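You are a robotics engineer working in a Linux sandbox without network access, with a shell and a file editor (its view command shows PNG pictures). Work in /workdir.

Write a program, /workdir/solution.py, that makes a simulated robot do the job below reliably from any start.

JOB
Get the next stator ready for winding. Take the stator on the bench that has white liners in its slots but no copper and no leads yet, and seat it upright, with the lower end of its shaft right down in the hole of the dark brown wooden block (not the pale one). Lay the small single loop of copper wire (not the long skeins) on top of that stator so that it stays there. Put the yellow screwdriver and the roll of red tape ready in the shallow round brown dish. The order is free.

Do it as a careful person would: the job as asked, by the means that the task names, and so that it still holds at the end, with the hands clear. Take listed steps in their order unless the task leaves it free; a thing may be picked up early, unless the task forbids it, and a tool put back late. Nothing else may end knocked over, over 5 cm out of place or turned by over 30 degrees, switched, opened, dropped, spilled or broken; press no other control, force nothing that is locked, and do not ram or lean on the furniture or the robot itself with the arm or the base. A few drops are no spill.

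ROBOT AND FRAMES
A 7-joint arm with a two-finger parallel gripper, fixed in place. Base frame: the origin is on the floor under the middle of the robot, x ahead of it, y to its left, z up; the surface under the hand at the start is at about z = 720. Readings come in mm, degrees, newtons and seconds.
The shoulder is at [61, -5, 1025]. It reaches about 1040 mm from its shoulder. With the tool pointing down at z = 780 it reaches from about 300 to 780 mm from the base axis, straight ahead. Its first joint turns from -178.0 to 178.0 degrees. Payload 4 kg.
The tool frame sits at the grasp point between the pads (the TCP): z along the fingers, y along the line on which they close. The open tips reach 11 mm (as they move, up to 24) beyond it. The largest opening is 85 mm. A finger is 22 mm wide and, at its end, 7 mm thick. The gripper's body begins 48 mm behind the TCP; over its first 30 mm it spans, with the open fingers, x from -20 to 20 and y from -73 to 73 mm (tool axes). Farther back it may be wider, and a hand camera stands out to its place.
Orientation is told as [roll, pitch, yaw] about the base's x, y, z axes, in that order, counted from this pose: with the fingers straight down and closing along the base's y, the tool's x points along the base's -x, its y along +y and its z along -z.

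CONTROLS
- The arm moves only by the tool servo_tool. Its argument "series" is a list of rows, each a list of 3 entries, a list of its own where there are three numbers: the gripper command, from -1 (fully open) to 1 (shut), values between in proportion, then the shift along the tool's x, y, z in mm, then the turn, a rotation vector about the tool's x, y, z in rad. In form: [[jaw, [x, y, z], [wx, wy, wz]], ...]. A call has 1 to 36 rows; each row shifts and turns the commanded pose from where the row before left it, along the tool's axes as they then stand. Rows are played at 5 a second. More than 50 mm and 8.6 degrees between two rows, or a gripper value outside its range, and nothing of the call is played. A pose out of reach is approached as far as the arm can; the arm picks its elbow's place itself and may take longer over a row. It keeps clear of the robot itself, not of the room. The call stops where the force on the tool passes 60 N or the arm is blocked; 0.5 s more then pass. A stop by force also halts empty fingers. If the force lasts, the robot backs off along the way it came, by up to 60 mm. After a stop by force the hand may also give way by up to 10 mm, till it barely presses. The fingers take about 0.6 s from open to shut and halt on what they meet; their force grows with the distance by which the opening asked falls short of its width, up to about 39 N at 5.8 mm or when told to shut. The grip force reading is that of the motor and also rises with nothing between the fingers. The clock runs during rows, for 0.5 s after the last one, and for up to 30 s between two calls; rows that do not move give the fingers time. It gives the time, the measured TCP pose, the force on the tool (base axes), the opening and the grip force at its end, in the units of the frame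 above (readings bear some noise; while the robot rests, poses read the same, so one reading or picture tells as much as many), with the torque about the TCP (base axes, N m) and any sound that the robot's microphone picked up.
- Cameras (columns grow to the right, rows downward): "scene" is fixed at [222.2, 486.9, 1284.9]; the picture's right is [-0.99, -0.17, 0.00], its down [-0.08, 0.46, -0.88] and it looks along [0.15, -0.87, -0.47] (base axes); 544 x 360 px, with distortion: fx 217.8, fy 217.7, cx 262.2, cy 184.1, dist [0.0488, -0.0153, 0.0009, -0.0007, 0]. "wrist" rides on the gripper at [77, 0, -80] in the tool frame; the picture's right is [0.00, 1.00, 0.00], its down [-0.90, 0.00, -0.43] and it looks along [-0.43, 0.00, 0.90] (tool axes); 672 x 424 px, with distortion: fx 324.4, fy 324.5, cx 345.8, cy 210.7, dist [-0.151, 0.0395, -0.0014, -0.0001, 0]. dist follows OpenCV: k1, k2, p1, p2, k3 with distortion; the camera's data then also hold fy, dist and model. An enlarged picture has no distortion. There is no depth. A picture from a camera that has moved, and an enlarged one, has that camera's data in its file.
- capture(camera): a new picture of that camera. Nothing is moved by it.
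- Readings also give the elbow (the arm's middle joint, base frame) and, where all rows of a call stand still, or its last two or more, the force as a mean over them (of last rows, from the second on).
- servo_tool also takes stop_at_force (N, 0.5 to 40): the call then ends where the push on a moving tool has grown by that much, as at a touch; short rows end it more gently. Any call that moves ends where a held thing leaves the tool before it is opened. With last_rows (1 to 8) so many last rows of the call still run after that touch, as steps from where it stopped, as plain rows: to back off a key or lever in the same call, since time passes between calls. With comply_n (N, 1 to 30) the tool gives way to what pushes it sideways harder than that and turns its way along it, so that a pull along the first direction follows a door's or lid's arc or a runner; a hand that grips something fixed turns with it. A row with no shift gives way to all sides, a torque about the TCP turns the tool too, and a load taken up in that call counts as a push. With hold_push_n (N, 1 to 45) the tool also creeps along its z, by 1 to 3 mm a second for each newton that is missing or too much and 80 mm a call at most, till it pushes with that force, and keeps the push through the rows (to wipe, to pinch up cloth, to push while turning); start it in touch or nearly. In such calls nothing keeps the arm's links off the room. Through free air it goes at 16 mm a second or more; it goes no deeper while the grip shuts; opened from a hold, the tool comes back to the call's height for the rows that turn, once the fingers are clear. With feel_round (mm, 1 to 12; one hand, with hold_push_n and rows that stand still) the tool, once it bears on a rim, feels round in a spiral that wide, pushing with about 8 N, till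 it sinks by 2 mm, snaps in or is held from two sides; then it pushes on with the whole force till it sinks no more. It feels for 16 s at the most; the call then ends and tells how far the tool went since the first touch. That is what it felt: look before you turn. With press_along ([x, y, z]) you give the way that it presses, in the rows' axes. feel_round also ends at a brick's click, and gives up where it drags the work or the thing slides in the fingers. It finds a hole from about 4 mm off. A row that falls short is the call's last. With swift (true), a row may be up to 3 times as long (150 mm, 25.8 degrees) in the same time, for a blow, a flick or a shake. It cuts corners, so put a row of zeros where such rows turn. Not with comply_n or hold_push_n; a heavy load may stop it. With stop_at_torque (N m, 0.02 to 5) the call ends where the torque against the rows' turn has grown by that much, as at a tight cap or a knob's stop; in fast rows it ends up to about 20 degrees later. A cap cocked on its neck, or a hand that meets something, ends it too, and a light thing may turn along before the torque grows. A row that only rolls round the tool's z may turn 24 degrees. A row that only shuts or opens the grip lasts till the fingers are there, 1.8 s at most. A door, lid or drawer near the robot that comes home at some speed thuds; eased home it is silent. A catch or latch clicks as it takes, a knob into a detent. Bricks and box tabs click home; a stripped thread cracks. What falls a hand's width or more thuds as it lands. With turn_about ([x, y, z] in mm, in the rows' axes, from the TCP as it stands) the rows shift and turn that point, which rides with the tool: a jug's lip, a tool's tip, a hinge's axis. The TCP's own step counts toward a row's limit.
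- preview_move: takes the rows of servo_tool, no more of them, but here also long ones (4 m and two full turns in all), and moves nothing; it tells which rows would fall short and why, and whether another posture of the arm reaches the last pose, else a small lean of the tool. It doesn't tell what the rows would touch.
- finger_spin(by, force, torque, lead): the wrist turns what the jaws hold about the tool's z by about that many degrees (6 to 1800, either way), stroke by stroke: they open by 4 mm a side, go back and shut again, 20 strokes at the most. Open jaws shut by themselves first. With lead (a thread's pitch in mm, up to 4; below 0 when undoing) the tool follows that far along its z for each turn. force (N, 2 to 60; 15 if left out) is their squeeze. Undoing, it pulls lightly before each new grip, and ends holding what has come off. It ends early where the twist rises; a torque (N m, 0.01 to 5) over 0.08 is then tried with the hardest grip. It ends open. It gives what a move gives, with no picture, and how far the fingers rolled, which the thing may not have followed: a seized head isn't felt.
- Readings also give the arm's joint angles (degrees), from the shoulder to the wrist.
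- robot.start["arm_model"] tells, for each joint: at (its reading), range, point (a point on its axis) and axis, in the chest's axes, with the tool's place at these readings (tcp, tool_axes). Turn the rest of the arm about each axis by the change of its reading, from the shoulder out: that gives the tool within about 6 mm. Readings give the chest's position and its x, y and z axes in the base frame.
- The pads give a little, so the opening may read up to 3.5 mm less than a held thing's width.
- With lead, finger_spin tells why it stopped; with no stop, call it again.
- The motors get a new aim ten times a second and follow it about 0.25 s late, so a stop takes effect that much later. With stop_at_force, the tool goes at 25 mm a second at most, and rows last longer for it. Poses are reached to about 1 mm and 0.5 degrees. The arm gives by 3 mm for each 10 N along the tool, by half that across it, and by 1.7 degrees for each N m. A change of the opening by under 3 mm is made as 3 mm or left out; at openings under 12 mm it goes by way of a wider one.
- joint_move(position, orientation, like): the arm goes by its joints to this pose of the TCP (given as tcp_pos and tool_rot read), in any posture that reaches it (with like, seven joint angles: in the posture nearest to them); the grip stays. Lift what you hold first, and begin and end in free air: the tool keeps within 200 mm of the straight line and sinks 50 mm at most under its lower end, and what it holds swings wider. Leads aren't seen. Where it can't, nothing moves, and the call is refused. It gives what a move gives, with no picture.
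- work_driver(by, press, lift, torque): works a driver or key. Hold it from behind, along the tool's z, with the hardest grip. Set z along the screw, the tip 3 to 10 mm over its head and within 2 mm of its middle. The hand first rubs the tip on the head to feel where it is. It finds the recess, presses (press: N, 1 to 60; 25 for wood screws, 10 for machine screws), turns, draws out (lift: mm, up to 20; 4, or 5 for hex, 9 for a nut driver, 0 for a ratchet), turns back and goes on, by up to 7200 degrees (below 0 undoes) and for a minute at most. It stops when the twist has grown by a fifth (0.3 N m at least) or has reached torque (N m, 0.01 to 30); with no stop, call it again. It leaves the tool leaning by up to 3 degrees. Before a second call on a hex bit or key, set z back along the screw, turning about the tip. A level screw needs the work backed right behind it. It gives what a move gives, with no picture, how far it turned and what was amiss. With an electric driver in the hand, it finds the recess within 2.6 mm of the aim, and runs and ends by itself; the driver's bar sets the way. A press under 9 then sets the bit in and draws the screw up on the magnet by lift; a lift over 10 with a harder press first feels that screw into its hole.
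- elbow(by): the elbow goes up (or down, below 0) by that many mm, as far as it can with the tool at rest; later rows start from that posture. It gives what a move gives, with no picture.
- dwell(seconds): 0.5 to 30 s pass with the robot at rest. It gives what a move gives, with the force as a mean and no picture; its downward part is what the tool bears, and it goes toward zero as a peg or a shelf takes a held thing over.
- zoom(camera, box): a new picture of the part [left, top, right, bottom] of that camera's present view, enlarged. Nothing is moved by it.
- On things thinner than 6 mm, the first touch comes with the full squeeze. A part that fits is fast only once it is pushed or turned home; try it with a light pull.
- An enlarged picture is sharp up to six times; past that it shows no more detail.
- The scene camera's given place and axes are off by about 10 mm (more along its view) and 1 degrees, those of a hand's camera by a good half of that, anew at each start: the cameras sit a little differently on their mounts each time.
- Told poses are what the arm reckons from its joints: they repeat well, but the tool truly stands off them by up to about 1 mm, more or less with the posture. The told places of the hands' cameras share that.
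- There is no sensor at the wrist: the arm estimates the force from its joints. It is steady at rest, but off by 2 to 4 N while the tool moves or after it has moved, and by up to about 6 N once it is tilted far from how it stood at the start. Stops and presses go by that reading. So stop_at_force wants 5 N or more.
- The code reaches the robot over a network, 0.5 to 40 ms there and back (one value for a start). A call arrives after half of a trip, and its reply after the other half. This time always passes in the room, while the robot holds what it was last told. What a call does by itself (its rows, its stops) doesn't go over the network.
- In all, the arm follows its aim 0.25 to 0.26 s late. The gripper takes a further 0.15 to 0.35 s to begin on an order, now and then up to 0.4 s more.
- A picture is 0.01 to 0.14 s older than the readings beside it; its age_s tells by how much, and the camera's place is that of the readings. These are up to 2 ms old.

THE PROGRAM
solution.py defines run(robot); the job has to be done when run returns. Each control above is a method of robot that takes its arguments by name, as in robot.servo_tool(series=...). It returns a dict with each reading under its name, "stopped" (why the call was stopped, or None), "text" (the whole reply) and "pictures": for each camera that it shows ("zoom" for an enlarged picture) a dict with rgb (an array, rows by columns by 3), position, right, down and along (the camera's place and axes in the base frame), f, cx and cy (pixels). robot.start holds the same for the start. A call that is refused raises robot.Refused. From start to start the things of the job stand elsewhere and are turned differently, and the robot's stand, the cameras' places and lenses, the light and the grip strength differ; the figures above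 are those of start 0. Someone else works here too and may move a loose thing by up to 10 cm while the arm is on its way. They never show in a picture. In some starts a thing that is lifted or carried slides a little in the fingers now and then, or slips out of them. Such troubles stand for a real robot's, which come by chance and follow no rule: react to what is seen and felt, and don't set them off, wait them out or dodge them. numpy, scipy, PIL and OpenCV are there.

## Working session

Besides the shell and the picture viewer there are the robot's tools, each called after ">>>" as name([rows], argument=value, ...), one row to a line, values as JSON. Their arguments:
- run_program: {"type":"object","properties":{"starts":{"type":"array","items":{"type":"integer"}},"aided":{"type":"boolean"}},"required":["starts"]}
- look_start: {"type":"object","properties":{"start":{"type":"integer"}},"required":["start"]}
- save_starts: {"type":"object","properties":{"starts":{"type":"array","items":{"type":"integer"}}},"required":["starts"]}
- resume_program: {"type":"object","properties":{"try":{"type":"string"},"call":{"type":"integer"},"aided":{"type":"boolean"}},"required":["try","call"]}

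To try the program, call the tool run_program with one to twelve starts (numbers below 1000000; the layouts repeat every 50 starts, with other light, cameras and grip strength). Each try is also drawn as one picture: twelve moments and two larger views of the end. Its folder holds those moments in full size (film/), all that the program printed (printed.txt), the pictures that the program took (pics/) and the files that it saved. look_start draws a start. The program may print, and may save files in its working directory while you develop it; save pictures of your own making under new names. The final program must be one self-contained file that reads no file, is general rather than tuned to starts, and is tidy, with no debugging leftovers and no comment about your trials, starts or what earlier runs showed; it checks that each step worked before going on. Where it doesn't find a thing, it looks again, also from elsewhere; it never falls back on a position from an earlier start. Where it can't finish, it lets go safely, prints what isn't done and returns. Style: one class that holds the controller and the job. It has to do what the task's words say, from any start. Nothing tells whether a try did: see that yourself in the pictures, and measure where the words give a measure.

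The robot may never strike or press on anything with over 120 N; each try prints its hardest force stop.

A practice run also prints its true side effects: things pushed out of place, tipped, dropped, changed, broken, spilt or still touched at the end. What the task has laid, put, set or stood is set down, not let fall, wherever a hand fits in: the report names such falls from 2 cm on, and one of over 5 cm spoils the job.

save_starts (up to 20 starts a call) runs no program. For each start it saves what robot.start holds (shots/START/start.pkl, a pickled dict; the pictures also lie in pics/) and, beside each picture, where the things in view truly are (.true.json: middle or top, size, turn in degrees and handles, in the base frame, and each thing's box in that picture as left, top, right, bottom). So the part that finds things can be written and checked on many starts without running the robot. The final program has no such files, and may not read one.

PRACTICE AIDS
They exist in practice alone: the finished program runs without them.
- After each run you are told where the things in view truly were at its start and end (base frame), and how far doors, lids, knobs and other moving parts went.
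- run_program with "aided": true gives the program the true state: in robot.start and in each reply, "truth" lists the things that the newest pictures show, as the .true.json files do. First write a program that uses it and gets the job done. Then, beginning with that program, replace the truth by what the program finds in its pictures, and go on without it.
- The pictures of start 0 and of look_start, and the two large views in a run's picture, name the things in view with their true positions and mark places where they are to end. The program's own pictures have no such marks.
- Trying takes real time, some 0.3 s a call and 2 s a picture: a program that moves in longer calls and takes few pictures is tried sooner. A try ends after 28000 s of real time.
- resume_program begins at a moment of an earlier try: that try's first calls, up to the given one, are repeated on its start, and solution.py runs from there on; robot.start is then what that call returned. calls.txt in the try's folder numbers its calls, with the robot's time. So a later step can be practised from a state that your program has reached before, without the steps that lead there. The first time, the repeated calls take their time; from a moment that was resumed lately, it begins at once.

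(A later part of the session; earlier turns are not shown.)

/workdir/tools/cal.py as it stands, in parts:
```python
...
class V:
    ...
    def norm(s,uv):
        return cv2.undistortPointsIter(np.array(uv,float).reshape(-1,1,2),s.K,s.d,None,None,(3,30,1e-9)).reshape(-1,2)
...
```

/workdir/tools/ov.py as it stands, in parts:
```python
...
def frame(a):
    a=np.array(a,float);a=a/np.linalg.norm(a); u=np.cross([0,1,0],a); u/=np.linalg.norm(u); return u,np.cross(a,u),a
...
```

View /workdir/view/a.png

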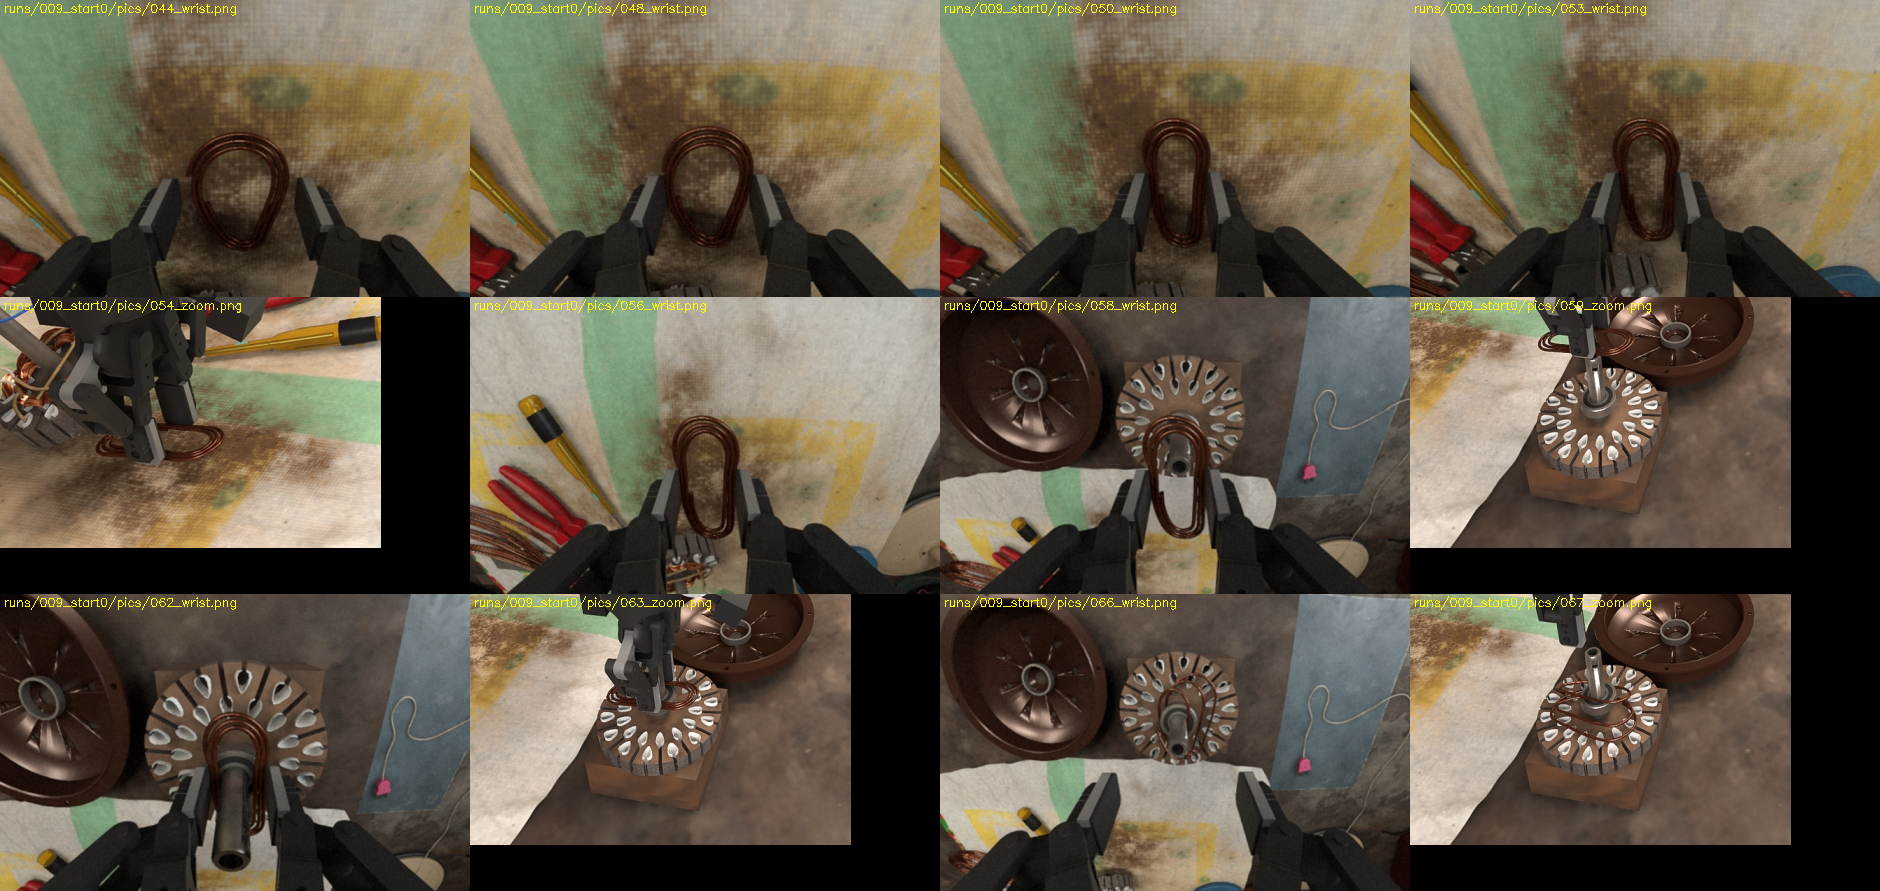

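```bash
cd /workdir; mkdir -p src; cat > src/p0_head.py <<'E'
"""Get a lined stator ready for winding.

The stator is seated in the dark block, the copper loop is laid on it round its shaft,
and the tape and the screwdriver go into the dish. Lengths are in mm, in the base frame.
"""
from types import SimpleNamespace

import cv2
import numpy as np
from scipy.optimize import least_squares
from scipy.spatial.transform import Rotation

UP = np.array([0.0, 0.0, 1.0])
TOOL_AT_ZERO = np.diag([-1.0, 1.0, -1.0])


class WindingPrep:
    """The arm's controller, its sight and the job."""

    def __init__(self, robot):
        self.robot = robot
        self.jaw = -1.0
        self.mount_error = np.zeros(6)
        self.bench = 720.0
        self.random = np.random.default_rng(0)
        self.read(robot.start)
        lens = robot.start["pictures"]["wrist"]
        self.lens_place = self.rot.T @ (np.array(lens["position"]) - self.pos)
        self.lens_along = self.rot.T @ np.array(lens["along"])

E
cat > src/p1_motion.py <<'E'
    # ------------------------------------------------------------------ geometry

    @staticmethod
    def unit(v):
        v = np.asarray(v, float)
        return v / np.linalg.norm(v, axis=-1, keepdims=True)

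    @staticmethod
    def level(angle):
        """The level unit vector with this bearing (rad)."""
        return np.stack([np.cos(angle), np.sin(angle), np.zeros_like(angle)], -1)

    @staticmethod
    def bearing(v):
        return np.arctan2(v[1], v[0])

    @staticmethod
    def wrap(angle):
        return (angle + np.pi) % (2 * np.pi) - np.pi

    @classmethod
    def axes(cls, z, x):
        """A frame with this z axis and its x axis as near to x as can be."""
        z = cls.unit(z)
        x = cls.unit(x - z * (z @ x))
        return np.column_stack([x, np.cross(z, x), z])

    @classmethod
    def swing(cls, a, b):
        """The shortest rotation that takes direction a to direction b."""
        normal = np.cross(cls.unit(a), cls.unit(b))
        size = np.linalg.norm(normal)
        angle = np.arctan2(size, cls.unit(a) @ cls.unit(b))
        return Rotation.from_rotvec(normal * angle / max(size, 1e-9))

    @staticmethod
    def tip_reach(opening):
        """How far the fingertips stand beyond the TCP at this opening."""
        return np.interp(opening, [0, 15, 30, 40, 50, 62, 75, 85],
                         [24.0, 24.3, 23.6, 22.6, 21.0, 18.5, 14.8, 11.0])

    # ------------------------------------------------------------------ motion

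    def read(self, reply):
        self.reply = reply
        self.pos = np.array(reply["tcp_pos"], float)
        turn = Rotation.from_euler("xyz", reply["tool_rot"], degrees=True)
        self.rot = turn.as_matrix() @ TOOL_AT_ZERO
        self.opening = reply["opening"]
        return reply

    def lean_and_roll(self, pos, rot, near):
        """Split a pose into the tool's lean from upright and the roll of the last joint."""
        lean = self.swing(-UP, rot[:, 2])
        roll = self.bearing(lean.inv().apply(rot[:, 0])) - self.bearing(pos)
        return lean.as_rotvec(), near + self.wrap(roll - near)

    def rows_to(self, pos, rot, step, turn):
        """Rows along a straight line, rolling the way round that the last joint allows."""
        joint = np.radians(self.reply["joint angles"][6])
        lean0, roll0 = self.lean_and_roll(self.pos, self.rot, joint)
        lean1, roll1 = self.lean_and_roll(pos, rot, np.clip(roll0, -0.25, 0.25))
        heading0, heading1 = roll0 + self.bearing(self.pos), roll1 + self.bearing(pos)
        angle = np.hypot(np.linalg.norm(lean1 - lean0), heading1 - heading0)
        count = int(np.ceil(max(np.linalg.norm(pos - self.pos) / step,
                                np.degrees(angle) / turn, 1)))
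        rows, last = [], self.rot
        for share in np.arange(1, count + 1) / count:
            upright = self.axes(-UP, self.level(heading0 + share * (heading1 - heading0)))
            now = Rotation.from_rotvec(lean0 + share * (lean1 - lean0)).as_matrix() @ upright
            rows.append([self.jaw, (last.T @ (pos - self.pos) / count).tolist(),
                         Rotation.from_matrix(last.T @ now).as_rotvec().tolist()])
            last = now
        return rows

    def move(self, pos, rot=None, step=45.0, turn=7.0, touch=None):
        """Go straight to a pose. Gives the reason where the robot stopped short, else None."""
        rot = self.rot if rot is None else rot
        rows = self.rows_to(np.asarray(pos, float), rot, step, turn)
        if touch is None:
            rows.append([self.jaw, [0, 0, 0], [0, 0, 0]])
        options = {} if touch is None else {"stop_at_force": touch}
        for first in range(0, len(rows), 36):
            reply = self.read(self.robot.servo_tool(series=rows[first:first + 36], **options))
            if reply["stopped"]:
                return reply["stopped"]
        return None

    def grip(self, opening):
        self.jaw = float(np.clip(1 - opening / 42.5, -1, 1))
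        self.read(self.robot.servo_tool(series=[[self.jaw, [0, 0, 0], [0, 0, 0]]] * 2))

    def viewpoint(self, target, distance, heading, slant=0.0):
        """The pose whose camera looks at target, slanting from upright towards the fingers."""
        side = self.level(heading)
        lean = np.arcsin(-self.lens_along[0]) - np.radians(slant)
        rot = self.axes(-UP * np.cos(lean) + side * np.sin(lean), side)
        return target - rot @ (self.lens_place + distance * self.lens_along), rot

E
cat > src/p2_camera.py <<'E'
    # ------------------------------------------------------------------ the hand's camera

    def look(self):
        return self.view_of(self.robot.capture(camera="wrist")["pictures"]["wrist"])

    def view_of(self, picture):
        """A picture with its camera and the mask of what the fingers leave free."""
        left, _, right = np.linalg.svd(np.column_stack([picture[k] for k in ("right", "down", "along")]))
        view = SimpleNamespace(
            rgb=np.asarray(picture["rgb"]), told_place=np.array(picture["position"], float),
            told_axes=left @ right, dist=np.array(picture["dist"], float),
            matrix=np.array([[picture["f"], 0, picture["cx"]],
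                             [0, picture["fy"], picture["cy"]], [0, 0, 1.0]]),
            pos=self.pos, rot=self.rot, opening=self.opening)
        self.correct(view, self.mount_error)
        self.mask_fingers(view)
        return view

    @staticmethod
    def correct(view, error):
        view.place = view.told_place + view.told_axes @ error[:3]
        view.axes = view.told_axes @ Rotation.from_rotvec(error[3:], degrees=True).as_matrix()

    def mask_fingers(self, view):
        height, width = view.rgb.shape[:2]
        pixels = np.dstack(np.meshgrid(np.arange(1.5, width, 4), np.arange(1.5, height, 4)))
        rays = self.rays(view, pixels) @ view.axes.T @ view.rot
        eye = view.rot.T @ (view.place - view.pos)
        hidden = np.zeros(pixels.shape[:2], bool)
        for face in (19.0, 12.0, 4.0, -4.0, -12.0):
            reach = (face - eye[0]) / np.minimum(rays[..., 0], -1e-6)
            back = self.tip_reach(view.opening) - eye[2] - reach * rays[..., 2]
            out = np.abs(eye[1] + reach * rays[..., 1]) - view.opening / 2
            thick = np.interp(back, [0, 10, 28, 40], [9, 15, 19, 70])
            inner = np.interp(back, [40, 75], [-2, -25])
            hidden |= (back > (-2 if face < 15 else 42)) & (out > inner) & (out < thick)
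        view.free = cv2.resize((~hidden).astype(np.float32), (width, height))

    def rays(self, view, pixels):
        """Unit rays through these pixels, in the camera's axes."""
        flat = cv2.undistortPointsIter(np.reshape(pixels, (-1, 1, 2)).astype(float), view.matrix,
                                       view.dist, None, None, (cv2.TERM_CRITERIA_COUNT, 20, 0))
        rays = self.unit(np.column_stack([flat[:, 0], np.ones(len(flat))]))
        return rays.reshape(np.shape(pixels)[:-1] + (3,))

    @staticmethod
    def project(view, points):
        """Columns and rows at which these points show; far outside for those that don't."""
        local = (points - view.place).astype(np.float32) @ view.axes.astype(np.float32)
        depth = np.maximum(local[..., 2], 1.0)
        x, y = local[..., 0] / depth, local[..., 1] / depth
        k1, k2, p1, p2, k3 = view.dist.astype(np.float32)
        r2 = x * x + y * y
        outside = r2 > 2.2
        r2 = np.minimum(r2, 2.2)
        gain = 1 + r2 * (k1 + r2 * (k2 + r2 * k3))
        (fx, _, cx), (_, fy, cy) = view.matrix[:2].astype(np.float32)
        column = fx * (x * gain + 2 * p1 * x * y + p2 * (r2 + 2 * x * x)) + cx
        row = fy * (y * gain + p1 * (r2 + 2 * y * y) + 2 * p2 * x * y) + cy
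        return np.where(outside, np.float32(-99), column), row

    def sample(self, view, layer, points):
        """A layer of the picture, read at a two-dimensional array of points."""
        return cv2.remap(layer, *self.project(view, points), cv2.INTER_LINEAR)

    def calibrate(self, views):
        """Find how the camera truly sits on the hand, from features that the views share."""
        sift, matcher, features, pairs = cv2.SIFT_create(1500, 3, 0.012), cv2.BFMatcher(), [], []
        for view in views:
            grey = cv2.cvtColor(view.rgb, cv2.COLOR_RGB2GRAY)
            free = cv2.erode((view.free > 0.5).astype(np.uint8), np.ones((25, 25), np.uint8))
            points, codes = sift.detectAndCompute(grey, free)
            if len(points) < 10:
                continue
            rays = self.rays(view, np.array([p.pt for p in points]) - 0.25)
            for other, other_rays, other_codes in features:
                good = np.array([(a.queryIdx, a.trainIdx)
                                 for a, b in matcher.knnMatch(codes, other_codes, k=2)
                                 if a.distance < 0.78 * b.distance]).reshape(-1, 2).astype(int)
                pairs.append((view, other, rays[good[:, 0]], other_rays[good[:, 1]]))
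            features.append((view, rays, codes))

        def misses(error):
            for view in views:
                self.correct(view, error)
            found = []
            for view, other, rays, other_rays in pairs:
                a, b = rays @ view.axes.T, other_rays @ other.axes.T
                line = self.unit(other.place - view.place)
                spread = np.sqrt(2 - (a @ line) ** 2 - (b @ line) ** 2)
                found.append(view.matrix[0, 0] * (np.cross(a, b) @ line) / spread)
            return np.concatenate(found)

        error = np.zeros(6)
        for limit in (20.0, 5.0, 1.5):
            keep = np.abs(misses(error)) < limit
            fit = least_squares(lambda e: np.r_[misses(e)[keep], e / [12, 12, 12, 2, 2, 2]],
                                error, loss="soft_l1", f_scale=limit / 4)
            error = fit.x
        misses(error)
        self.mount_error = error
        for view in views:
            self.mask_fingers(view)
        self.dev_cal = (keep.sum(), np.sqrt(np.diag(np.linalg.inv(fit.jac.T @ fit.jac))) * 0.4, pairs)
        return keep.sum()

E
cat > src/collect.py <<'E'

import pickle
def run(robot):
    j=WindingPrep(robot); T={}; out=[]
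    def note(r):
        for t in r.get('truth') or []: T[t['name']]=t
    note(robot.start)
    def shot(label):
        r=robot.capture(camera='wrist'); note(r)
        v=j.view_of(r['pictures']['wrist']); v.label=label; v.truth=dict(T); out.append(v); return v
    def go(p,R,**k):
        s=j.move(p,R,**k)
        if s or np.linalg.norm(j.pos-p)>4: print('MOVE',p.round(),j.pos,s,j.reply['joint angles'])
    v=j.view_of(robot.start['pictures']['wrist']); v.label='s'; v.truth=dict(T); out.append(v)
    sg=np.sign(robot.start['joint angles'][6])
    for tgt,d,h,sl in [((600,-60),420,sg*120,25),((430,-430),420,-45+sg*30,10),((420,-40),420,0,10),((700,-120),400,-70,-5),((800,30),360,0,-15),((680,40),340,70,20)]:
        go(*j.viewpoint(np.array([*tgt,720.]),d,np.radians(h),sl)); shot('s'); print(j.reply['joint angles'])
    j.calibrate(out); print('cal',j.mount_error.round(2),j.dev_cal[0],j.dev_cal[1].round(2))
    c=lambda n: np.array(T[n].get('centre',T[n].get('top')),float)
    a=np.array([0.122,-0.302,0.9455]); B=c('lined stator')-57*a
    e=j.level(np.radians(-12)); e=j.unit(e-a*(a@e)); be=np.radians(50)
    R=j.axes(-np.cos(be)*a+np.sin(be)*e,a); G=B+88*a
    go(*j.viewpoint(B+40*a,250,0.,-15)); shot('stator')
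    go(G+85*a,R); shot('stator')
    go(np.array([700,j.pos[1],940.]),j.axes(-UP,j.level(-1.5)))
    go(c('small copper coil')+[0,0,110],j.axes(-UP,j.level(np.pi))); shot('coil')
    go(c('taped screwdriver')+[-30,-12,110],j.axes(-UP,j.level(np.radians(201)))); shot('driver')
    go(j.pos+[-100,0,100],j.rot)
    go(*j.viewpoint(c('dark varnishing stand bore')+[0,0,20],230,1.5,10)); shot('block')
    go(*j.viewpoint(c('ceiling fan cover'),300,j.bearing(c('ceiling fan cover')),15)); shot('dish')
    go(c('insulating tape')+[0,0,110],j.axes(-UP,j.level(j.bearing(c('insulating tape'))))); shot('tape')
    for v in out: del v.free
    pickle.dump((j.mount_error,out),open('views.pkl','wb'))
E
cat src/p0_head.py src/p1_motion.py src/p2_camera.py src/collect.py > solution.py
```

```text
(no output)
```

>>> run_program(starts=[1,3,5,6,9,13], aided=true)

```text
start 1: the program ran to its end; ended at 50 s after 29 calls; force stops 0; side effects: none; picture: runs/010_start1/film.png
truly, at the start (base frame, mm): taped screwdriver middle [706.0, -168.0, 729.0], turned 21.0 degrees; ceiling fan cover middle [307.0, -127.0, 740.0], turned 30.0 degrees; insulating tape middle [357.0, -460.0, 729.0], turned 96.0 degrees; lined stator middle [909.0, 33.0, 776.0], turned -81.0 degrees; dark varnishing stand bore top [430.0, 80.0, 744.0], turned -90.0 degrees; small copper coil middle [714.0, -34.0, 723.0]; dark varnishing stand middle [430.0, 80.0, 742.0], turned -90.0 degrees
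truly, at the end (base frame, mm): taped screwdriver middle [706.0, -168.0, 729.0], turned 21.0 degrees; ceiling fan cover middle [307.0, -127.0, 740.0], turned 30.0 degrees; insulating tape middle [357.0, -460.0, 729.0], turned 96.0 degrees; lined stator middle [909.0, 33.0, 776.0], turned -81.0 degrees; dark varnishing stand bore top [430.0, 80.0, 744.0], turned -90.0 degrees; small copper coil middle [714.0, -34.0, 723.0]; tape drawer middle [410.0, -544.0, 586.0], slid to 0.0 (shut 0.0, open 320.0); pale winding stand middle [530.0, -710.0, 742.0], turned -90.0 degrees; long screwdriver middle [750.0, -743.0, 730.0], turned -90.0 degrees; tool drawer middle [410.0, -101.0, 586.0], slid to 0.0 (shut 0.0, open 320.0)
truly, parts that move: pliers handle turns from 0 (shut) to 32 (open) degrees: -0 at the start, -0 to -0 on the way, -0 at the end; stator bearing turns from 0 (shut) to 360 (open) degrees: 0 at the start, 0 to 0 on the way, 0 at the end; tool drawer slides from 0 (shut) to 320 (open) mm: 0 at the start, 0 to 0 on the way, 0 at the end; tape drawer slides from 0 (shut) to 320 (open) mm: 0 at the start, 0 to 0 on the way, 0 at the end
[-9.0, 27.7, -19.0, 76.6, 8.3, 77.3, 110.2]
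[-45.5, 29.5, 13.9, 71.3, -18.4, 69.2, 46.8]
[-10.4, 1.0, -2.9, 110.1, -2.1, 53.5, 8.4]
[16.5, 39.4, 16.1, 64.8, 20.7, 69.5, -80.6]
[-0.6, 28.6, -5.9, 101.8, 28.7, 10.5, -30.1]
[-8.8, 53.8, -40.8, 48.1, 27.9, 82.7, 50.2]
cal [ 3.01 -6.24 21.24  0.03  0.15  0.28] 1129 [0.11 0.18 0.16 0.03 0.01 0.01]

start 3: the program ran to its end; ended at 51 s after 29 calls; force stops 0; side effects: none; picture: runs/010_start3/film.png
truly, at the start (base frame, mm): taped screwdriver middle [706.0, -168.0, 729.0], turned 21.0 degrees; ceiling fan cover middle [339.0, -168.0, 740.0], turned -149.0 degrees; insulating tape middle [504.0, -586.0, 729.0], turned 89.0 degrees; lined stator middle [909.0, 33.0, 776.0], turned -81.0 degrees; dark varnishing stand bore top [430.0, 80.0, 744.0], turned -90.0 degrees; small copper coil middle [714.0, -34.0, 723.0]; dark varnishing stand middle [430.0, 80.0, 742.0], turned -90.0 degrees
truly, at the end (base frame, mm): taped screwdriver middle [706.0, -168.0, 729.0], turned 21.0 degrees; ceiling fan cover middle [339.0, -168.0, 740.0], turned -149.0 degrees; insulating tape middle [504.0, -586.0, 729.0], turned 89.0 degrees; lined stator middle [909.0, 33.0, 776.0], turned -81.0 degrees; dark varnishing stand bore top [430.0, 80.0, 744.0], turned -90.0 degrees; small copper coil middle [714.0, -34.0, 723.0]; pale winding stand middle [530.0, -710.0, 742.0], turned -90.0 degrees; tape drawer middle [410.0, -544.0, 586.0], slid to 0.0 (shut 0.0, open 320.0); long screwdriver middle [750.0, -743.0, 730.0], turned -90.0 degrees; paint brush middle [515.0, -920.0, 728.0], turned -84.0 degrees; thin copper skein middle [835.0, -324.0, 728.0]; thick copper skein middle [852.0, -331.0, 725.0]; thick copper skein middle [834.0, -306.0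, 724.0]; pliers middle [775.0, -236.0, 730.0], turned 38.0 degrees
truly, parts that move: pliers handle turns from 0 (shut) to 32 (open) degrees: -0 at the start, -0 to -0 on the way, -0 at the end; stator bearing turns from 0 (shut) to 360 (open) degrees: 0 at the start, 0 to 0 on the way, 0 at the end; tool drawer slides from 0 (shut) to 320 (open) mm: 0 at the start, 0 to 0 on the way, 0 at the end; tape drawer slides from 0 (shut) to 320 (open) mm: 0 at the start, 0 to 0 on the way, 0 at the end
[-21.0, 31.6, -40.8, 76.3, 19.7, 79.6, 100.6]
[-58.1, 29.8, -8.2, 70.7, -5.8, 67.2, 38.4]
[-29.0, 2.0, -22.4, 108.9, -0.9, 54.2, 6.9]
[9.3, 39.5, 1.9, 63.7, 30.0, 72.5, -86.0]
[-5.6, 29.3, -13.4, 101.5, 45.0, 12.6, -44.8]
[-11.1, 56.2, -50.4, 47.9, 35.7, 85.0, 46.5]
cal [ 2.72  4.02 10.19 -0.51 -0.24 -0.11] 1927 [0.1  0.15 0.12 0.02 0.01 0.01]
MOVE [ 504. -586.  839.] [ 500.5 -577.1  841.4] None [-53.0, 79.7, -28.9, 2.5, 28.9, 97.8, 3.0]

start 5: the program ran to its end; ended at 49 s after 29 calls; force stops 0; side effects: none; picture: runs/010_start5/film.png
truly, at the start (base frame, mm): taped screwdriver middle [706.0, -168.0, 729.0], turned 21.0 degrees; ceiling fan cover middle [354.0, -138.0, 740.0], turned -54.0 degrees; insulating tape middle [306.0, -490.0, 729.0], turned -170.0 degrees; lined stator middle [909.0, 33.0, 776.0], turned -81.0 degrees; dark varnishing stand bore top [430.0, 80.0, 744.0], turned -90.0 degrees; small copper coil middle [714.0, -34.0, 723.0]; dark varnishing stand middle [430.0, 80.0, 742.0], turned -90.0 degrees; stator lead middle [827.0, -63.0, 825.0]; stator lead middle [831.0, -36.0, 810.0]; stator lead middle [837.0, -31.0, 808.0]; woven sack middle [757.0, -93.0, 721.0], its own corners [[537.0, 196.0, 721.0],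 [558.0, -381.0, 722.0], [982.0, -398.0, 721.0], [995.0, 216.0, 721.0]], 100% lying open; flowered oilcloth middle [761.0, -107.0, 720.0], its own corners [[549.0, 186.0, 720.0], [566.0, -407.0, 720.0], [978.0, -413.0, 720.0], [985.0, 194.0, 720.0]], 100% lying open; half-wound stator middle [820.0, -68.0, 778.0], turned -91.0 degrees; pliers handle middle [756.0, -221.0, 730.0], turned to -0.0 degrees (shut 0.0, open 32.0); pliers middle [775.0, -236.0, 730.0], turned 38.0 degrees; pipe drift middle [842.0, -219.0, 729.0], turned -9.0 degrees
truly, at the end (base frame, mm): taped screwdriver middle [706.0, -168.0, 729.0], turned 21.0 degrees; ceiling fan cover middle [354.0, -138.0, 740.0], turned -54.0 degrees; insulating tape middle [306.0, -490.0, 729.0], turned -170.0 degrees; lined stator middle [909.0, 33.0, 776.0], turned -81.0 degrees; tape drawer middle [410.0, -544.0, 586.0], slid to 0.0 (shut 0.0, open 320.0); pale winding stand middle [530.0, -710.0, 742.0], turned -90.0 degrees
truly, parts that move: pliers handle turns from 0 (shut) to 32 (open) degrees: -0 at the start, -0 to -0 on the way, -0 at the end; stator bearing turns from 0 (shut) to 360 (open) degrees: 0 at the start, 0 to 0 on the way, 0 at the end; tool drawer slides from 0 (shut) to 320 (open) mm: 0 at the start, 0 to 0 on the way, 0 at the end; tape drawer slides from 0 (shut) to 320 (open) mm: 0 at the start, 0 to 0 on the way, 0 at the end
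[-1.1, 29.9, 26.9, 73.7, -12.9, 79.6, -92.9]
[-33.7, 29.3, 22.0, 72.5, -4.9, 65.5, -21.7]
[-10.9, 1.2, -2.9, 109.6, -2.5, 54.2, 9.3]
[15.3, 39.2, 13.8, 64.9, 22.4, 69.8, -82.1]
[-1.9, 28.7, -7.6, 101.5, 30.1, 11.1, -31.0]
[-8.6, 54.6, -42.0, 46.8, 29.0, 84.1, 49.8]
cal [-1.87  1.95 -0.44  0.39  0.64  0.41] 1671 [0.09 0.13 0.13 0.02 0.01 0.01]

start 6: the program ran to its end; ended at 49 s after 29 calls; force stops 0; side effects: none; picture: runs/010_start6/film.png
truly, at the start (base frame, mm): taped screwdriver middle [706.0, -68.0, 729.0], turned 21.0 degrees; ceiling fan cover middle [331.0, -61.0, 740.0], turned -35.0 degrees; insulating tape middle [402.0, -509.0, 729.0], turned 69.0 degrees; lined stator middle [909.0, 133.0, 776.0], turned -81.0 degrees; dark varnishing stand bore top [430.0, 180.0, 744.0], turned -90.0 degrees; small copper coil middle [714.0, 66.0, 723.0]
truly, at the end (base frame, mm): taped screwdriver middle [706.0, -68.0, 729.0], turned 21.0 degrees; ceiling fan cover middle [331.0, -61.0, 740.0], turned -35.0 degrees; insulating tape middle [402.0, -509.0, 729.0], turned 69.0 degrees; lined stator middle [909.0, 133.0, 776.0], turned -81.0 degrees; dark varnishing stand bore top [430.0, 180.0, 744.0], turned -90.0 degrees; small copper coil middle [714.0, 66.0, 723.0]; pale winding stand middle [530.0, -610.0, 742.0], turned -90.0 degrees; tape drawer middle [410.0, -444.0, 586.0], slid to 0.0 (shut 0.0, open 320.0); paint brush middle [515.0, -820.0, 728.0], turned -84.0 degrees; long screwdriver middle [750.0, -643.0, 730.0], turned -90.0 degrees
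truly, parts that move: pliers handle turns from 0 (shut) to 32 (open) degrees: -0 at the start, -0 to -0 on the way, -0 at the end; stator bearing turns from 0 (shut) to 360 (open) degrees: 0 at the start, 0 to 0 on the way, 0 at the end; tool drawer slides from 0 (shut) to 320 (open) mm: 0 at the start, 0 to 0 on the way, 0 at the end; tape drawer slides from 0 (shut) to 320 (open) mm: 0 at the start, 0 to 0 on the way, 0 at the end
[-4.1, 29.9, 21.6, 72.7, -10.3, 79.7, -94.9]
[-35.9, 28.7, 17.7, 73.4, -2.2, 64.6, -23.9]
[-14.7, 0.9, -7.2, 109.6, -2.3, 54.0, 8.4]
[13.4, 39.4, 10.0, 64.4, 24.6, 70.6, -83.0]
[-2.4, 28.7, -8.8, 101.6, 34.5, 11.5, -35.1]
[-9.5, 54.5, -43.2, 48.1, 29.5, 83.2, 49.0]
cal [-3.84  2.89 -1.15 -0.    0.34  0.03] 1490 [0.09 0.11 0.11 0.01 0.01 0.01]

start 9: the program ran to its end; ended at 49 s after 29 calls; force stops 0; side effects: none; picture: runs/010_start9/film.png
truly, at the start (base frame, mm): taped screwdriver middle [706.0, -168.0, 729.0], turned 21.0 degrees; ceiling fan cover middle [300.0, -269.0, 740.0], turned -13.0 degrees; insulating tape middle [565.0, -547.0, 729.0], turned 46.0 degrees; lined stator middle [909.0, 33.0, 776.0], turned -81.0 degrees; dark varnishing stand bore top [430.0, 80.0, 744.0], turned -90.0 degrees; small copper coil middle [714.0, -34.0, 723.0]
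truly, at the end (base frame, mm): taped screwdriver middle [706.0, -168.0, 729.0], turned 21.0 degrees; ceiling fan cover middle [300.0, -269.0, 740.0], turned -13.0 degrees; insulating tape middle [565.0, -547.0, 729.0], turned 46.0 degrees; lined stator middle [909.0, 33.0, 776.0], turned -81.0 degrees; dark varnishing stand bore top [430.0, 80.0, 744.0], turned -90.0 degrees; small copper coil middle [714.0, -34.0, 723.0]; pale winding stand middle [530.0, -710.0, 742.0], turned -90.0 degrees; long screwdriver middle [750.0, -743.0, 730.0], turned -90.0 degrees; tape drawer middle [410.0, -544.0, 586.0], slid to 0.0 (shut 0.0, open 320.0); thin copper skein middle [835.0, -324.0, 728.0]; thick copper skein middle [852.0, -331.0, 725.0]; thick copper skein middle [834.0, -306.0, 724.0]; pliers middle [775.0, -236.0, 730.0], turned 38.0 degrees; pliers handle middle [756.0, -221.0, 730.0], turned to -0.0 degrees (shut 0.0, open 32.0); thin copper skein middle [872.0, -332.0, 725.0]; paint brush middle [515.0, -920.0, 728.0], turned -84.0 degrees
truly, parts that move: pliers handle turns from 0 (shut) to 32 (open) degrees: -0 at the start, -0 to -0 on the way, -0 at the end; stator bearing turns from 0 (shut) to 360 (open) degrees: 0 at the start, 0 to 0 on the way, 0 at the end; tool drawer slides from 0 (shut) to 320 (open) mm: 0 at the start, 0 to 0 on the way, 0 at the end; tape drawer slides from 0 (shut) to 320 (open) mm: 0 at the start, 0 to 0 on the way, 0 at the end
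[-26.1, 30.3, -16.7, 72.0, 9.0, 79.2, -110.0]
[-58.7, 30.6, -21.5, 71.6, 21.1, 67.6, -40.1]
[-54.9, 2.4, -48.3, 109.2, -0.1, 53.4, 7.0]
[0.8, 40.5, -15.5, 63.8, 41.5, 76.3, -92.2]
[-13.9, 31.3, -26.2, 100.7, 61.2, 18.2, -58.0]
[-13.5, 59.1, -60.7, 48.1, 44.6, 87.4, 43.1]
cal [-5.9   0.2   1.07  0.03 -0.26 -0.08] 1070 [0.11 0.16 0.14 0.02 0.01 0.01]
MOVE [ 565. -547.  839.] [ 552.8 -534.8  842.9] None [-47.8, 79.8, -30.0, 2.0, 29.8, 97.9, 2.7]

start 13: the program ran to its end; ended at 47 s after 29 calls; force stops 0; side effects: none; picture: runs/010_start13/film.png
truly, at the start (base frame, mm): taped screwdriver middle [706.0, -118.0, 729.0], turned 21.0 degrees; ceiling fan cover middle [322.0, -83.0, 740.0], turned -34.0 degrees; insulating tape middle [249.0, -290.0, 729.0], turned 147.0 degrees; lined stator middle [909.0, 83.0, 776.0], turned -81.0 degrees; dark varnishing stand bore top [430.0, 130.0, 744.0], turned -90.0 degrees; small copper coil middle [714.0, 16.0, 723.0]
truly, at the end (base frame, mm): taped screwdriver middle [706.0, -118.0, 729.0], turned 21.0 degrees; ceiling fan cover middle [322.0, -83.0, 740.0], turned -34.0 degrees; insulating tape middle [249.0, -290.0, 729.0], turned 147.0 degrees; lined stator middle [909.0, 83.0, 776.0], turned -81.0 degrees; dark varnishing stand bore top [430.0, 130.0, 744.0], turned -90.0 degrees; small copper coil middle [714.0, 16.0, 723.0]; tape drawer middle [410.0, -494.0, 586.0], slid to 0.0 (shut 0.0, open 320.0); tool drawer middle [410.0, -51.0, 586.0], slid to 0.0 (shut 0.0, open 320.0)
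truly, parts that move: pliers handle turns from 0 (shut) to 32 (open) degrees: -0 at the start, -0 to -0 on the way, -0 at the end; stator bearing turns from 0 (shut) to 360 (open) degrees: 0 at the start, 0 to 0 on the way, 0 at the end; tool drawer slides from 0 (shut) to 320 (open) mm: 0 at the start, 0 to 0 on the way, 0 at the end; tape drawer slides from 0 (shut) to 320 (open) mm: 0 at the start, 0 to 0 on the way, 0 at the end
[-25.3, 30.3, -15.2, 71.7, 8.2, 79.4, -109.5]
[-57.7, 30.3, -19.9, 71.7, 19.8, 67.3, -39.2]
[-52.5, 2.5, -46.2, 108.8, 0.2, 53.9, 6.7]
[1.1, 40.2, -14.6, 63.9, 40.7, 75.9, -91.9]
[-13.5, 31.0, -25.4, 100.9, 60.8, 17.9, -57.8]
[-12.6, 58.8, -58.7, 47.2, 43.1, 87.6, 43.8]
cal [ 3.23  5.38 -1.63 -0.48  0.19 -0.05] 1633 [0.09 0.14 0.1  0.02 0.01 0.01]
```

```bash
cd /workdir; cat > tools/lab.py <<'E'
import sys,pickle,glob,time,types
import numpy as np,cv2
def job(parts=None):
    src=''.join(open(f).read() for f in sorted(glob.glob('/workdir/src/p[0-9]*.py')))
    ns={'__name__':'sol'}; exec(compile(src,'sol.py','exec'),ns)
    C=ns['WindingPrep']; st=pickle.load(open('/workdir/shots/0/start.pkl','rb'))
    return C(types.SimpleNamespace(start=st)),ns
def load(j,f):
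    e,vs=pickle.load(open(f,'rb')); j.mount_error=e
    for v in vs:
        j.correct(v,e); j.mask_fingers(v)
        if hasattr(j,'add_layers'): j.add_layers(v)
    return vs
def grid(ims,cols,out='/workdir/view/a.png',scale=1):
    ims=[np.dstack([i]*3) if i.ndim==2 else i for i in ims]
    ims=[np.clip(i*255,0,255).astype(np.uint8) if i.dtype!=np.uint8 else i for i in ims]
    h=max(i.shape[0] for i in ims);w=max(i.shape[1] for i in ims); rows=-(-len(ims)//cols)
    M=np.zeros((rows*h,cols*w,3),np.uint8)
    for k,i in enumerate(ims): M[k//cols*h:k//cols*h+i.shape[0],k%cols*w:k%cols*w+i.shape[1]]=i
    cv2.imwrite(out,cv2.resize(M[...,::-1],None,fx=scale,fy=scale,interpolation=cv2.INTER_AREA if scale<1 else cv2.INTER_CUBIC))
E
cat > /tmp/t.py <<'E'
import sys; sys.path.insert(0,'tools')
from lab import *
j,_=job(); ims=[]
vs=load(j,'runs/010_start1/views.pkl')
for v in vs[1:]:
    im=v.rgb.copy(); c,_=cv2.findContours((v.free<0.5).astype(np.uint8),1,1); cv2.drawContours(im,c,-1,(0,255,0),1); ims.append(im)
grid(ims[:12],4,scale=0.65)
E
python3 /tmp/t.py
```

```text
(no output)
```

View /workdir/view/a.png

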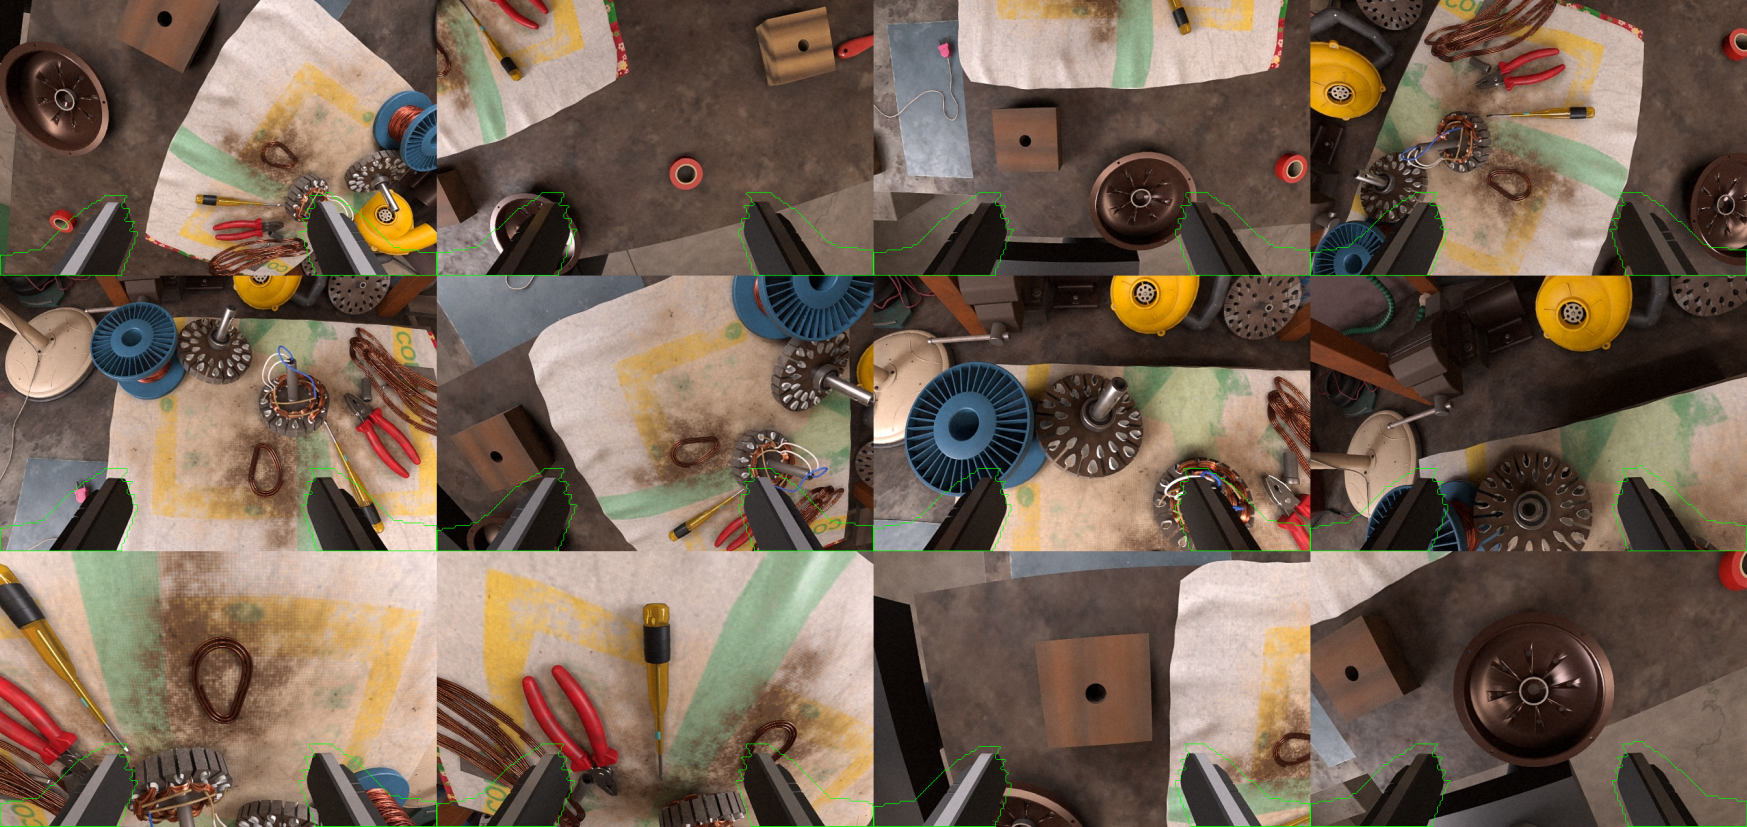

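```bash
cd /workdir; cat > /tmp/t.py <<'E'
import sys; sys.path.insert(0,'tools')
from lab import *
j,_=job(); ims=[]
np.set_printoptions(precision=2,suppress=True,linewidth=200)
a=np.array([0.122,-0.302,0.9455])
def rect(v,c,n,half,res):
    F=j.axes(n,np.array([1.,0,0])); s=np.arange(-half,half,res); return j.sample(v,v.rgb,c+s[None,:,None]*F[:,0]+s[:,None,None]*F[:,1])
rows={}
for s in (1,3,5,6,9,13):
    vs=load(j,f'runs/010_start{s}/views.pkl'); T=vs[-1].truth; c=lambda n: np.array(T[n].get('centre',T[n].get('top')),float)
    dy=c('dark varnishing stand bore')[1]-80; o=np.array([0,dy,0])
    ring=lambda c,r: c+r*j.level(np.linspace(0,6.28,40))
    line=lambda p,q: np.linspace(np.array(p)+o,np.array(q)+o,30)
    S={'bench':ring(np.array([450,-330,720])+o,50),'sack':line([590,0,721],[590,150,721]),'stain':line([660,-60,721],[700,-75,721]),'print':line([660,100,721],[780,110,721]),
     'coil':np.r_[line([704,-12.5,724],[745,-21,724]),line([678,-30,724],[678,-40,724])],'amber':line([660,-188,735],[690,-177,735]),'black':line([632,-196,738],[652,-189,738]),'tape':ring(c('insulating tape')+[0,0,10],26),'core':ring(c('insulating tape')+[0,0,10],17.5),
     'wood':ring(np.array([430,80,765])+o,30),'hole':ring(np.array([430,80,765])+o,5),'pale':ring(np.array([530,-710,765])+o,30),'dish':ring(c('ceiling fan cover')-[0,0,10],65),'face':ring(c('lined stator')-19*a,25)}
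    for k,P in S.items():
        X=np.concatenate([j.sample(v,v.rgb,P[None])[0][j.sample(v,v.free,P[None])[0]>0.9] for v in vs]).astype(float)+2
        if len(X): 
            L=np.log(X); rows.setdefault(k,[]).append('%3d %5.2f %5.2f'%(np.median(X[:,1]),np.median(L[:,0]-L[:,1]),np.median(L[:,1]-L[:,2])))
    ims+=[rect(vs[5],c('lined stator')-16*a,a,75,0.5),rect(vs[7],c('lined stator')-16*a,a,75,0.5),rect(vs[9],c('small copper coil'),np.array([0,0,1.]),75,.5)]
for k,r in rows.items(): print('%6s'%k,' | '.join(r))
grid([ims[i*3+k] for k in range(3) for i in range(6)],6)
E
python3 /tmp/t.py
```

```text
 bench  68  0.23  0.14 |  70  0.14  0.05 |  72  0.23  0.18 |  78  0.14  0.07 |  81  0.15  0.13 |  74  0.18  0.15
  sack 194  0.10  0.04 | 243  0.00 -0.02 | 253  0.01  0.07 | 253  0.00  0.00 | 225  0.03  0.05 | 239  0.01  0.03
 stain  78  0.34  0.34 | 100  0.23  0.23 | 108  0.36  0.42 | 105  0.23  0.26 |  98  0.25  0.31 |  93  0.28  0.35
 print 175  0.22  0.45 | 212  0.11  0.33 | 224  0.13  0.42 | 218  0.10  0.30 | 198  0.14  0.39 | 223  0.10  0.34
  coil  46  0.58  0.34 |  47  0.52  0.28 |  55  0.60  0.43 |  45  0.52  0.29 |  52  0.53  0.37 |  38  0.59  0.43
 amber 112  0.41  1.36 | 137  0.28  1.15 | 137  0.40  1.47 | 103  0.33  1.56 | 117  0.33  1.28 | 107  0.36  1.50
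 black  36  0.12  0.00 |  47  0.00 -0.11 |  46  0.18  0.09 |  37  0.00 -0.08 |  43  0.05  0.03 |  34  0.06  0.03
  tape  72  1.02  0.11 |  69  1.01  0.00 |  77  0.98  0.13 |  73  1.02  0.03 |  78  0.96  0.09 |  86  0.93  0.10
  core 127  0.22  0.23 | 164  0.11  0.14 | 134  0.22  0.27 | 148  0.14  0.17 | 168  0.13  0.22 | 170  0.14  0.22
  wood  87  0.37  0.26 | 118  0.25  0.16 | 123  0.36  0.33 | 125  0.22  0.15 | 100  0.31  0.28 | 125  0.26  0.22
  hole   7  0.41  0.29 |   7  0.41  0.08 |   9  0.57  0.49 |   7  0.42  0.18 |  11  0.35  0.29 |   8  0.54  0.41
  pale 110  0.34  0.41 | 127  0.22  0.31 | 128  0.23  0.33 | 153  0.23  0.40 | 114  0.28  0.44
  dish  41  0.44  0.21 |  45  0.38  0.13 |  47  0.46  0.28 |  52  0.34  0.11 |  51  0.36  0.20 |  47  0.39  0.23
  face  46  0.35  0.24 |  46  0.23  0.12 |  51  0.34  0.30 |  43  0.24  0.15 |  59  0.26  0.24 |  41  0.32  0.30
```

View /workdir/view/a.png

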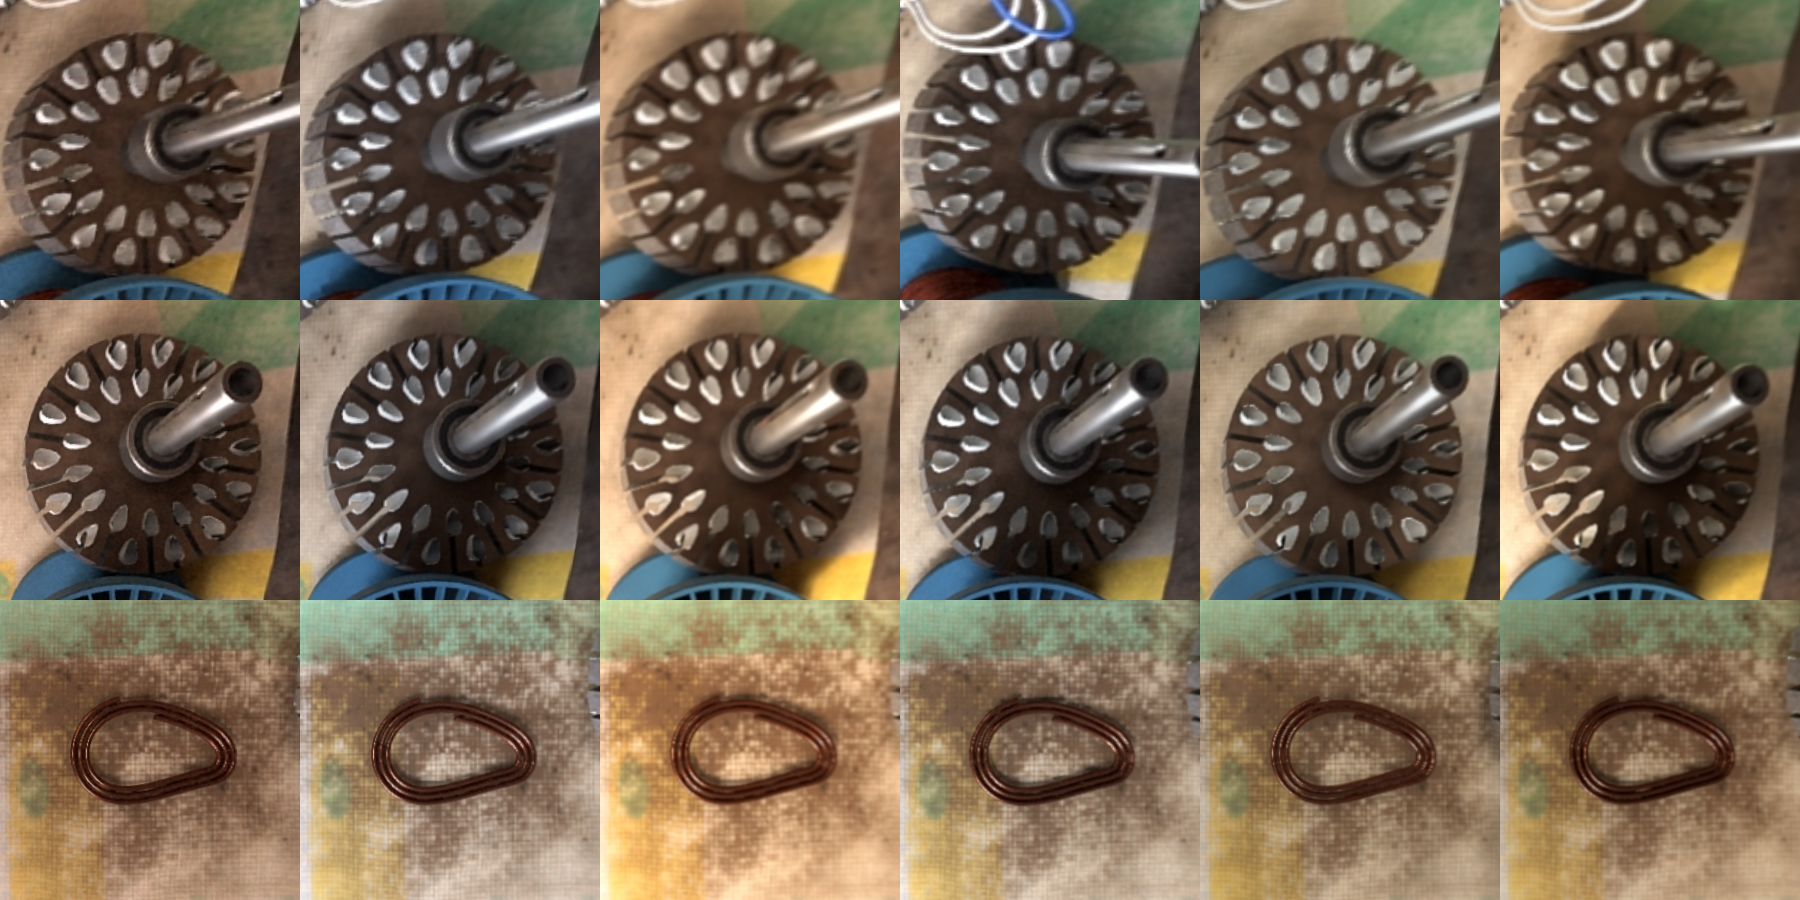

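```bash
cd /workdir; cat > /tmp/t.py <<'E'
import sys; sys.path.insert(0,'tools')
from lab import *
j,_=job(); ims=[]
a=np.array([0.122,-0.302,0.9455]);F=j.axes(a,np.array([1.,0,0]))
from scipy.optimize import minimize
for s in (3,9):
  vs=load(j,f'runs/010_start{s}/views.pkl'); T=vs[-1].truth; c=np.array(T['lined stator']['centre'],float)
  for v in (vs[7],vs[8]):
    L=np.log(v.rgb[...,1].astype(np.float32)+3)
    r=np.arange(25,66,0.125); t=np.arange(14*128)/(14*128)*2*np.pi
    def pol(x,r=r,t=t):
        G=j.axes(a+F@[x[3]/60,x[4]/60,0],np.array([1.,0,0]))
        return j.sample(v,L,c-16*a+F@x[:3]+(r[:,None,None]*j.level(t)[None])@G.T).reshape(len(r),14,-1)
    o=minimize(lambda x:-pol(np.r_[x[:2],0,x[2:]],r[:260:6],t[::4]).mean(1).var(1).mean(),np.zeros(4),method='Powell'); x=np.r_[o.x[:2],0,o.x[2:]]; print(x.round(2))
    m=pol(x).mean(1); k=np.argmax(cv2.blur(m[150:230].mean(0)[None],(31,1),borderType=cv2.BORDER_WRAP if 0 else cv2.BORDER_REFLECT)[0]); m=np.roll(m,64-k,1)
    X,Y=np.meshgrid(np.arange(25,65,0.1),np.arange(-17,17,0.1)); R=np.hypot(X,Y); A=(np.arctan2(Y,X)*14/2/np.pi*128+64)%128
    im=cv2.remap(np.c_[m,m],A.astype(np.float32),((R-25)*8).astype(np.float32),1); im=(im-np.percentile(im,10))/(im.max()-np.percentile(im,10))
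    im=np.dstack([im]*3); im[::50,::5]=(1,0,0); im[20::50,::5]=(1,0,0); im[::50,::5]=im[1::50,::5]; im[::5,::50]=(1,0,0); ims.append(im)
grid(ims,4)
E
python3 /tmp/t.py
```

```text
[-1.63  0.91  0.    1.6   0.12]
[-0.04 -0.25  0.    2.27  2.25]
[-2.33  2.08  0.    1.78  0.65]
[-1.14  0.42  0.    0.96  0.17]
```

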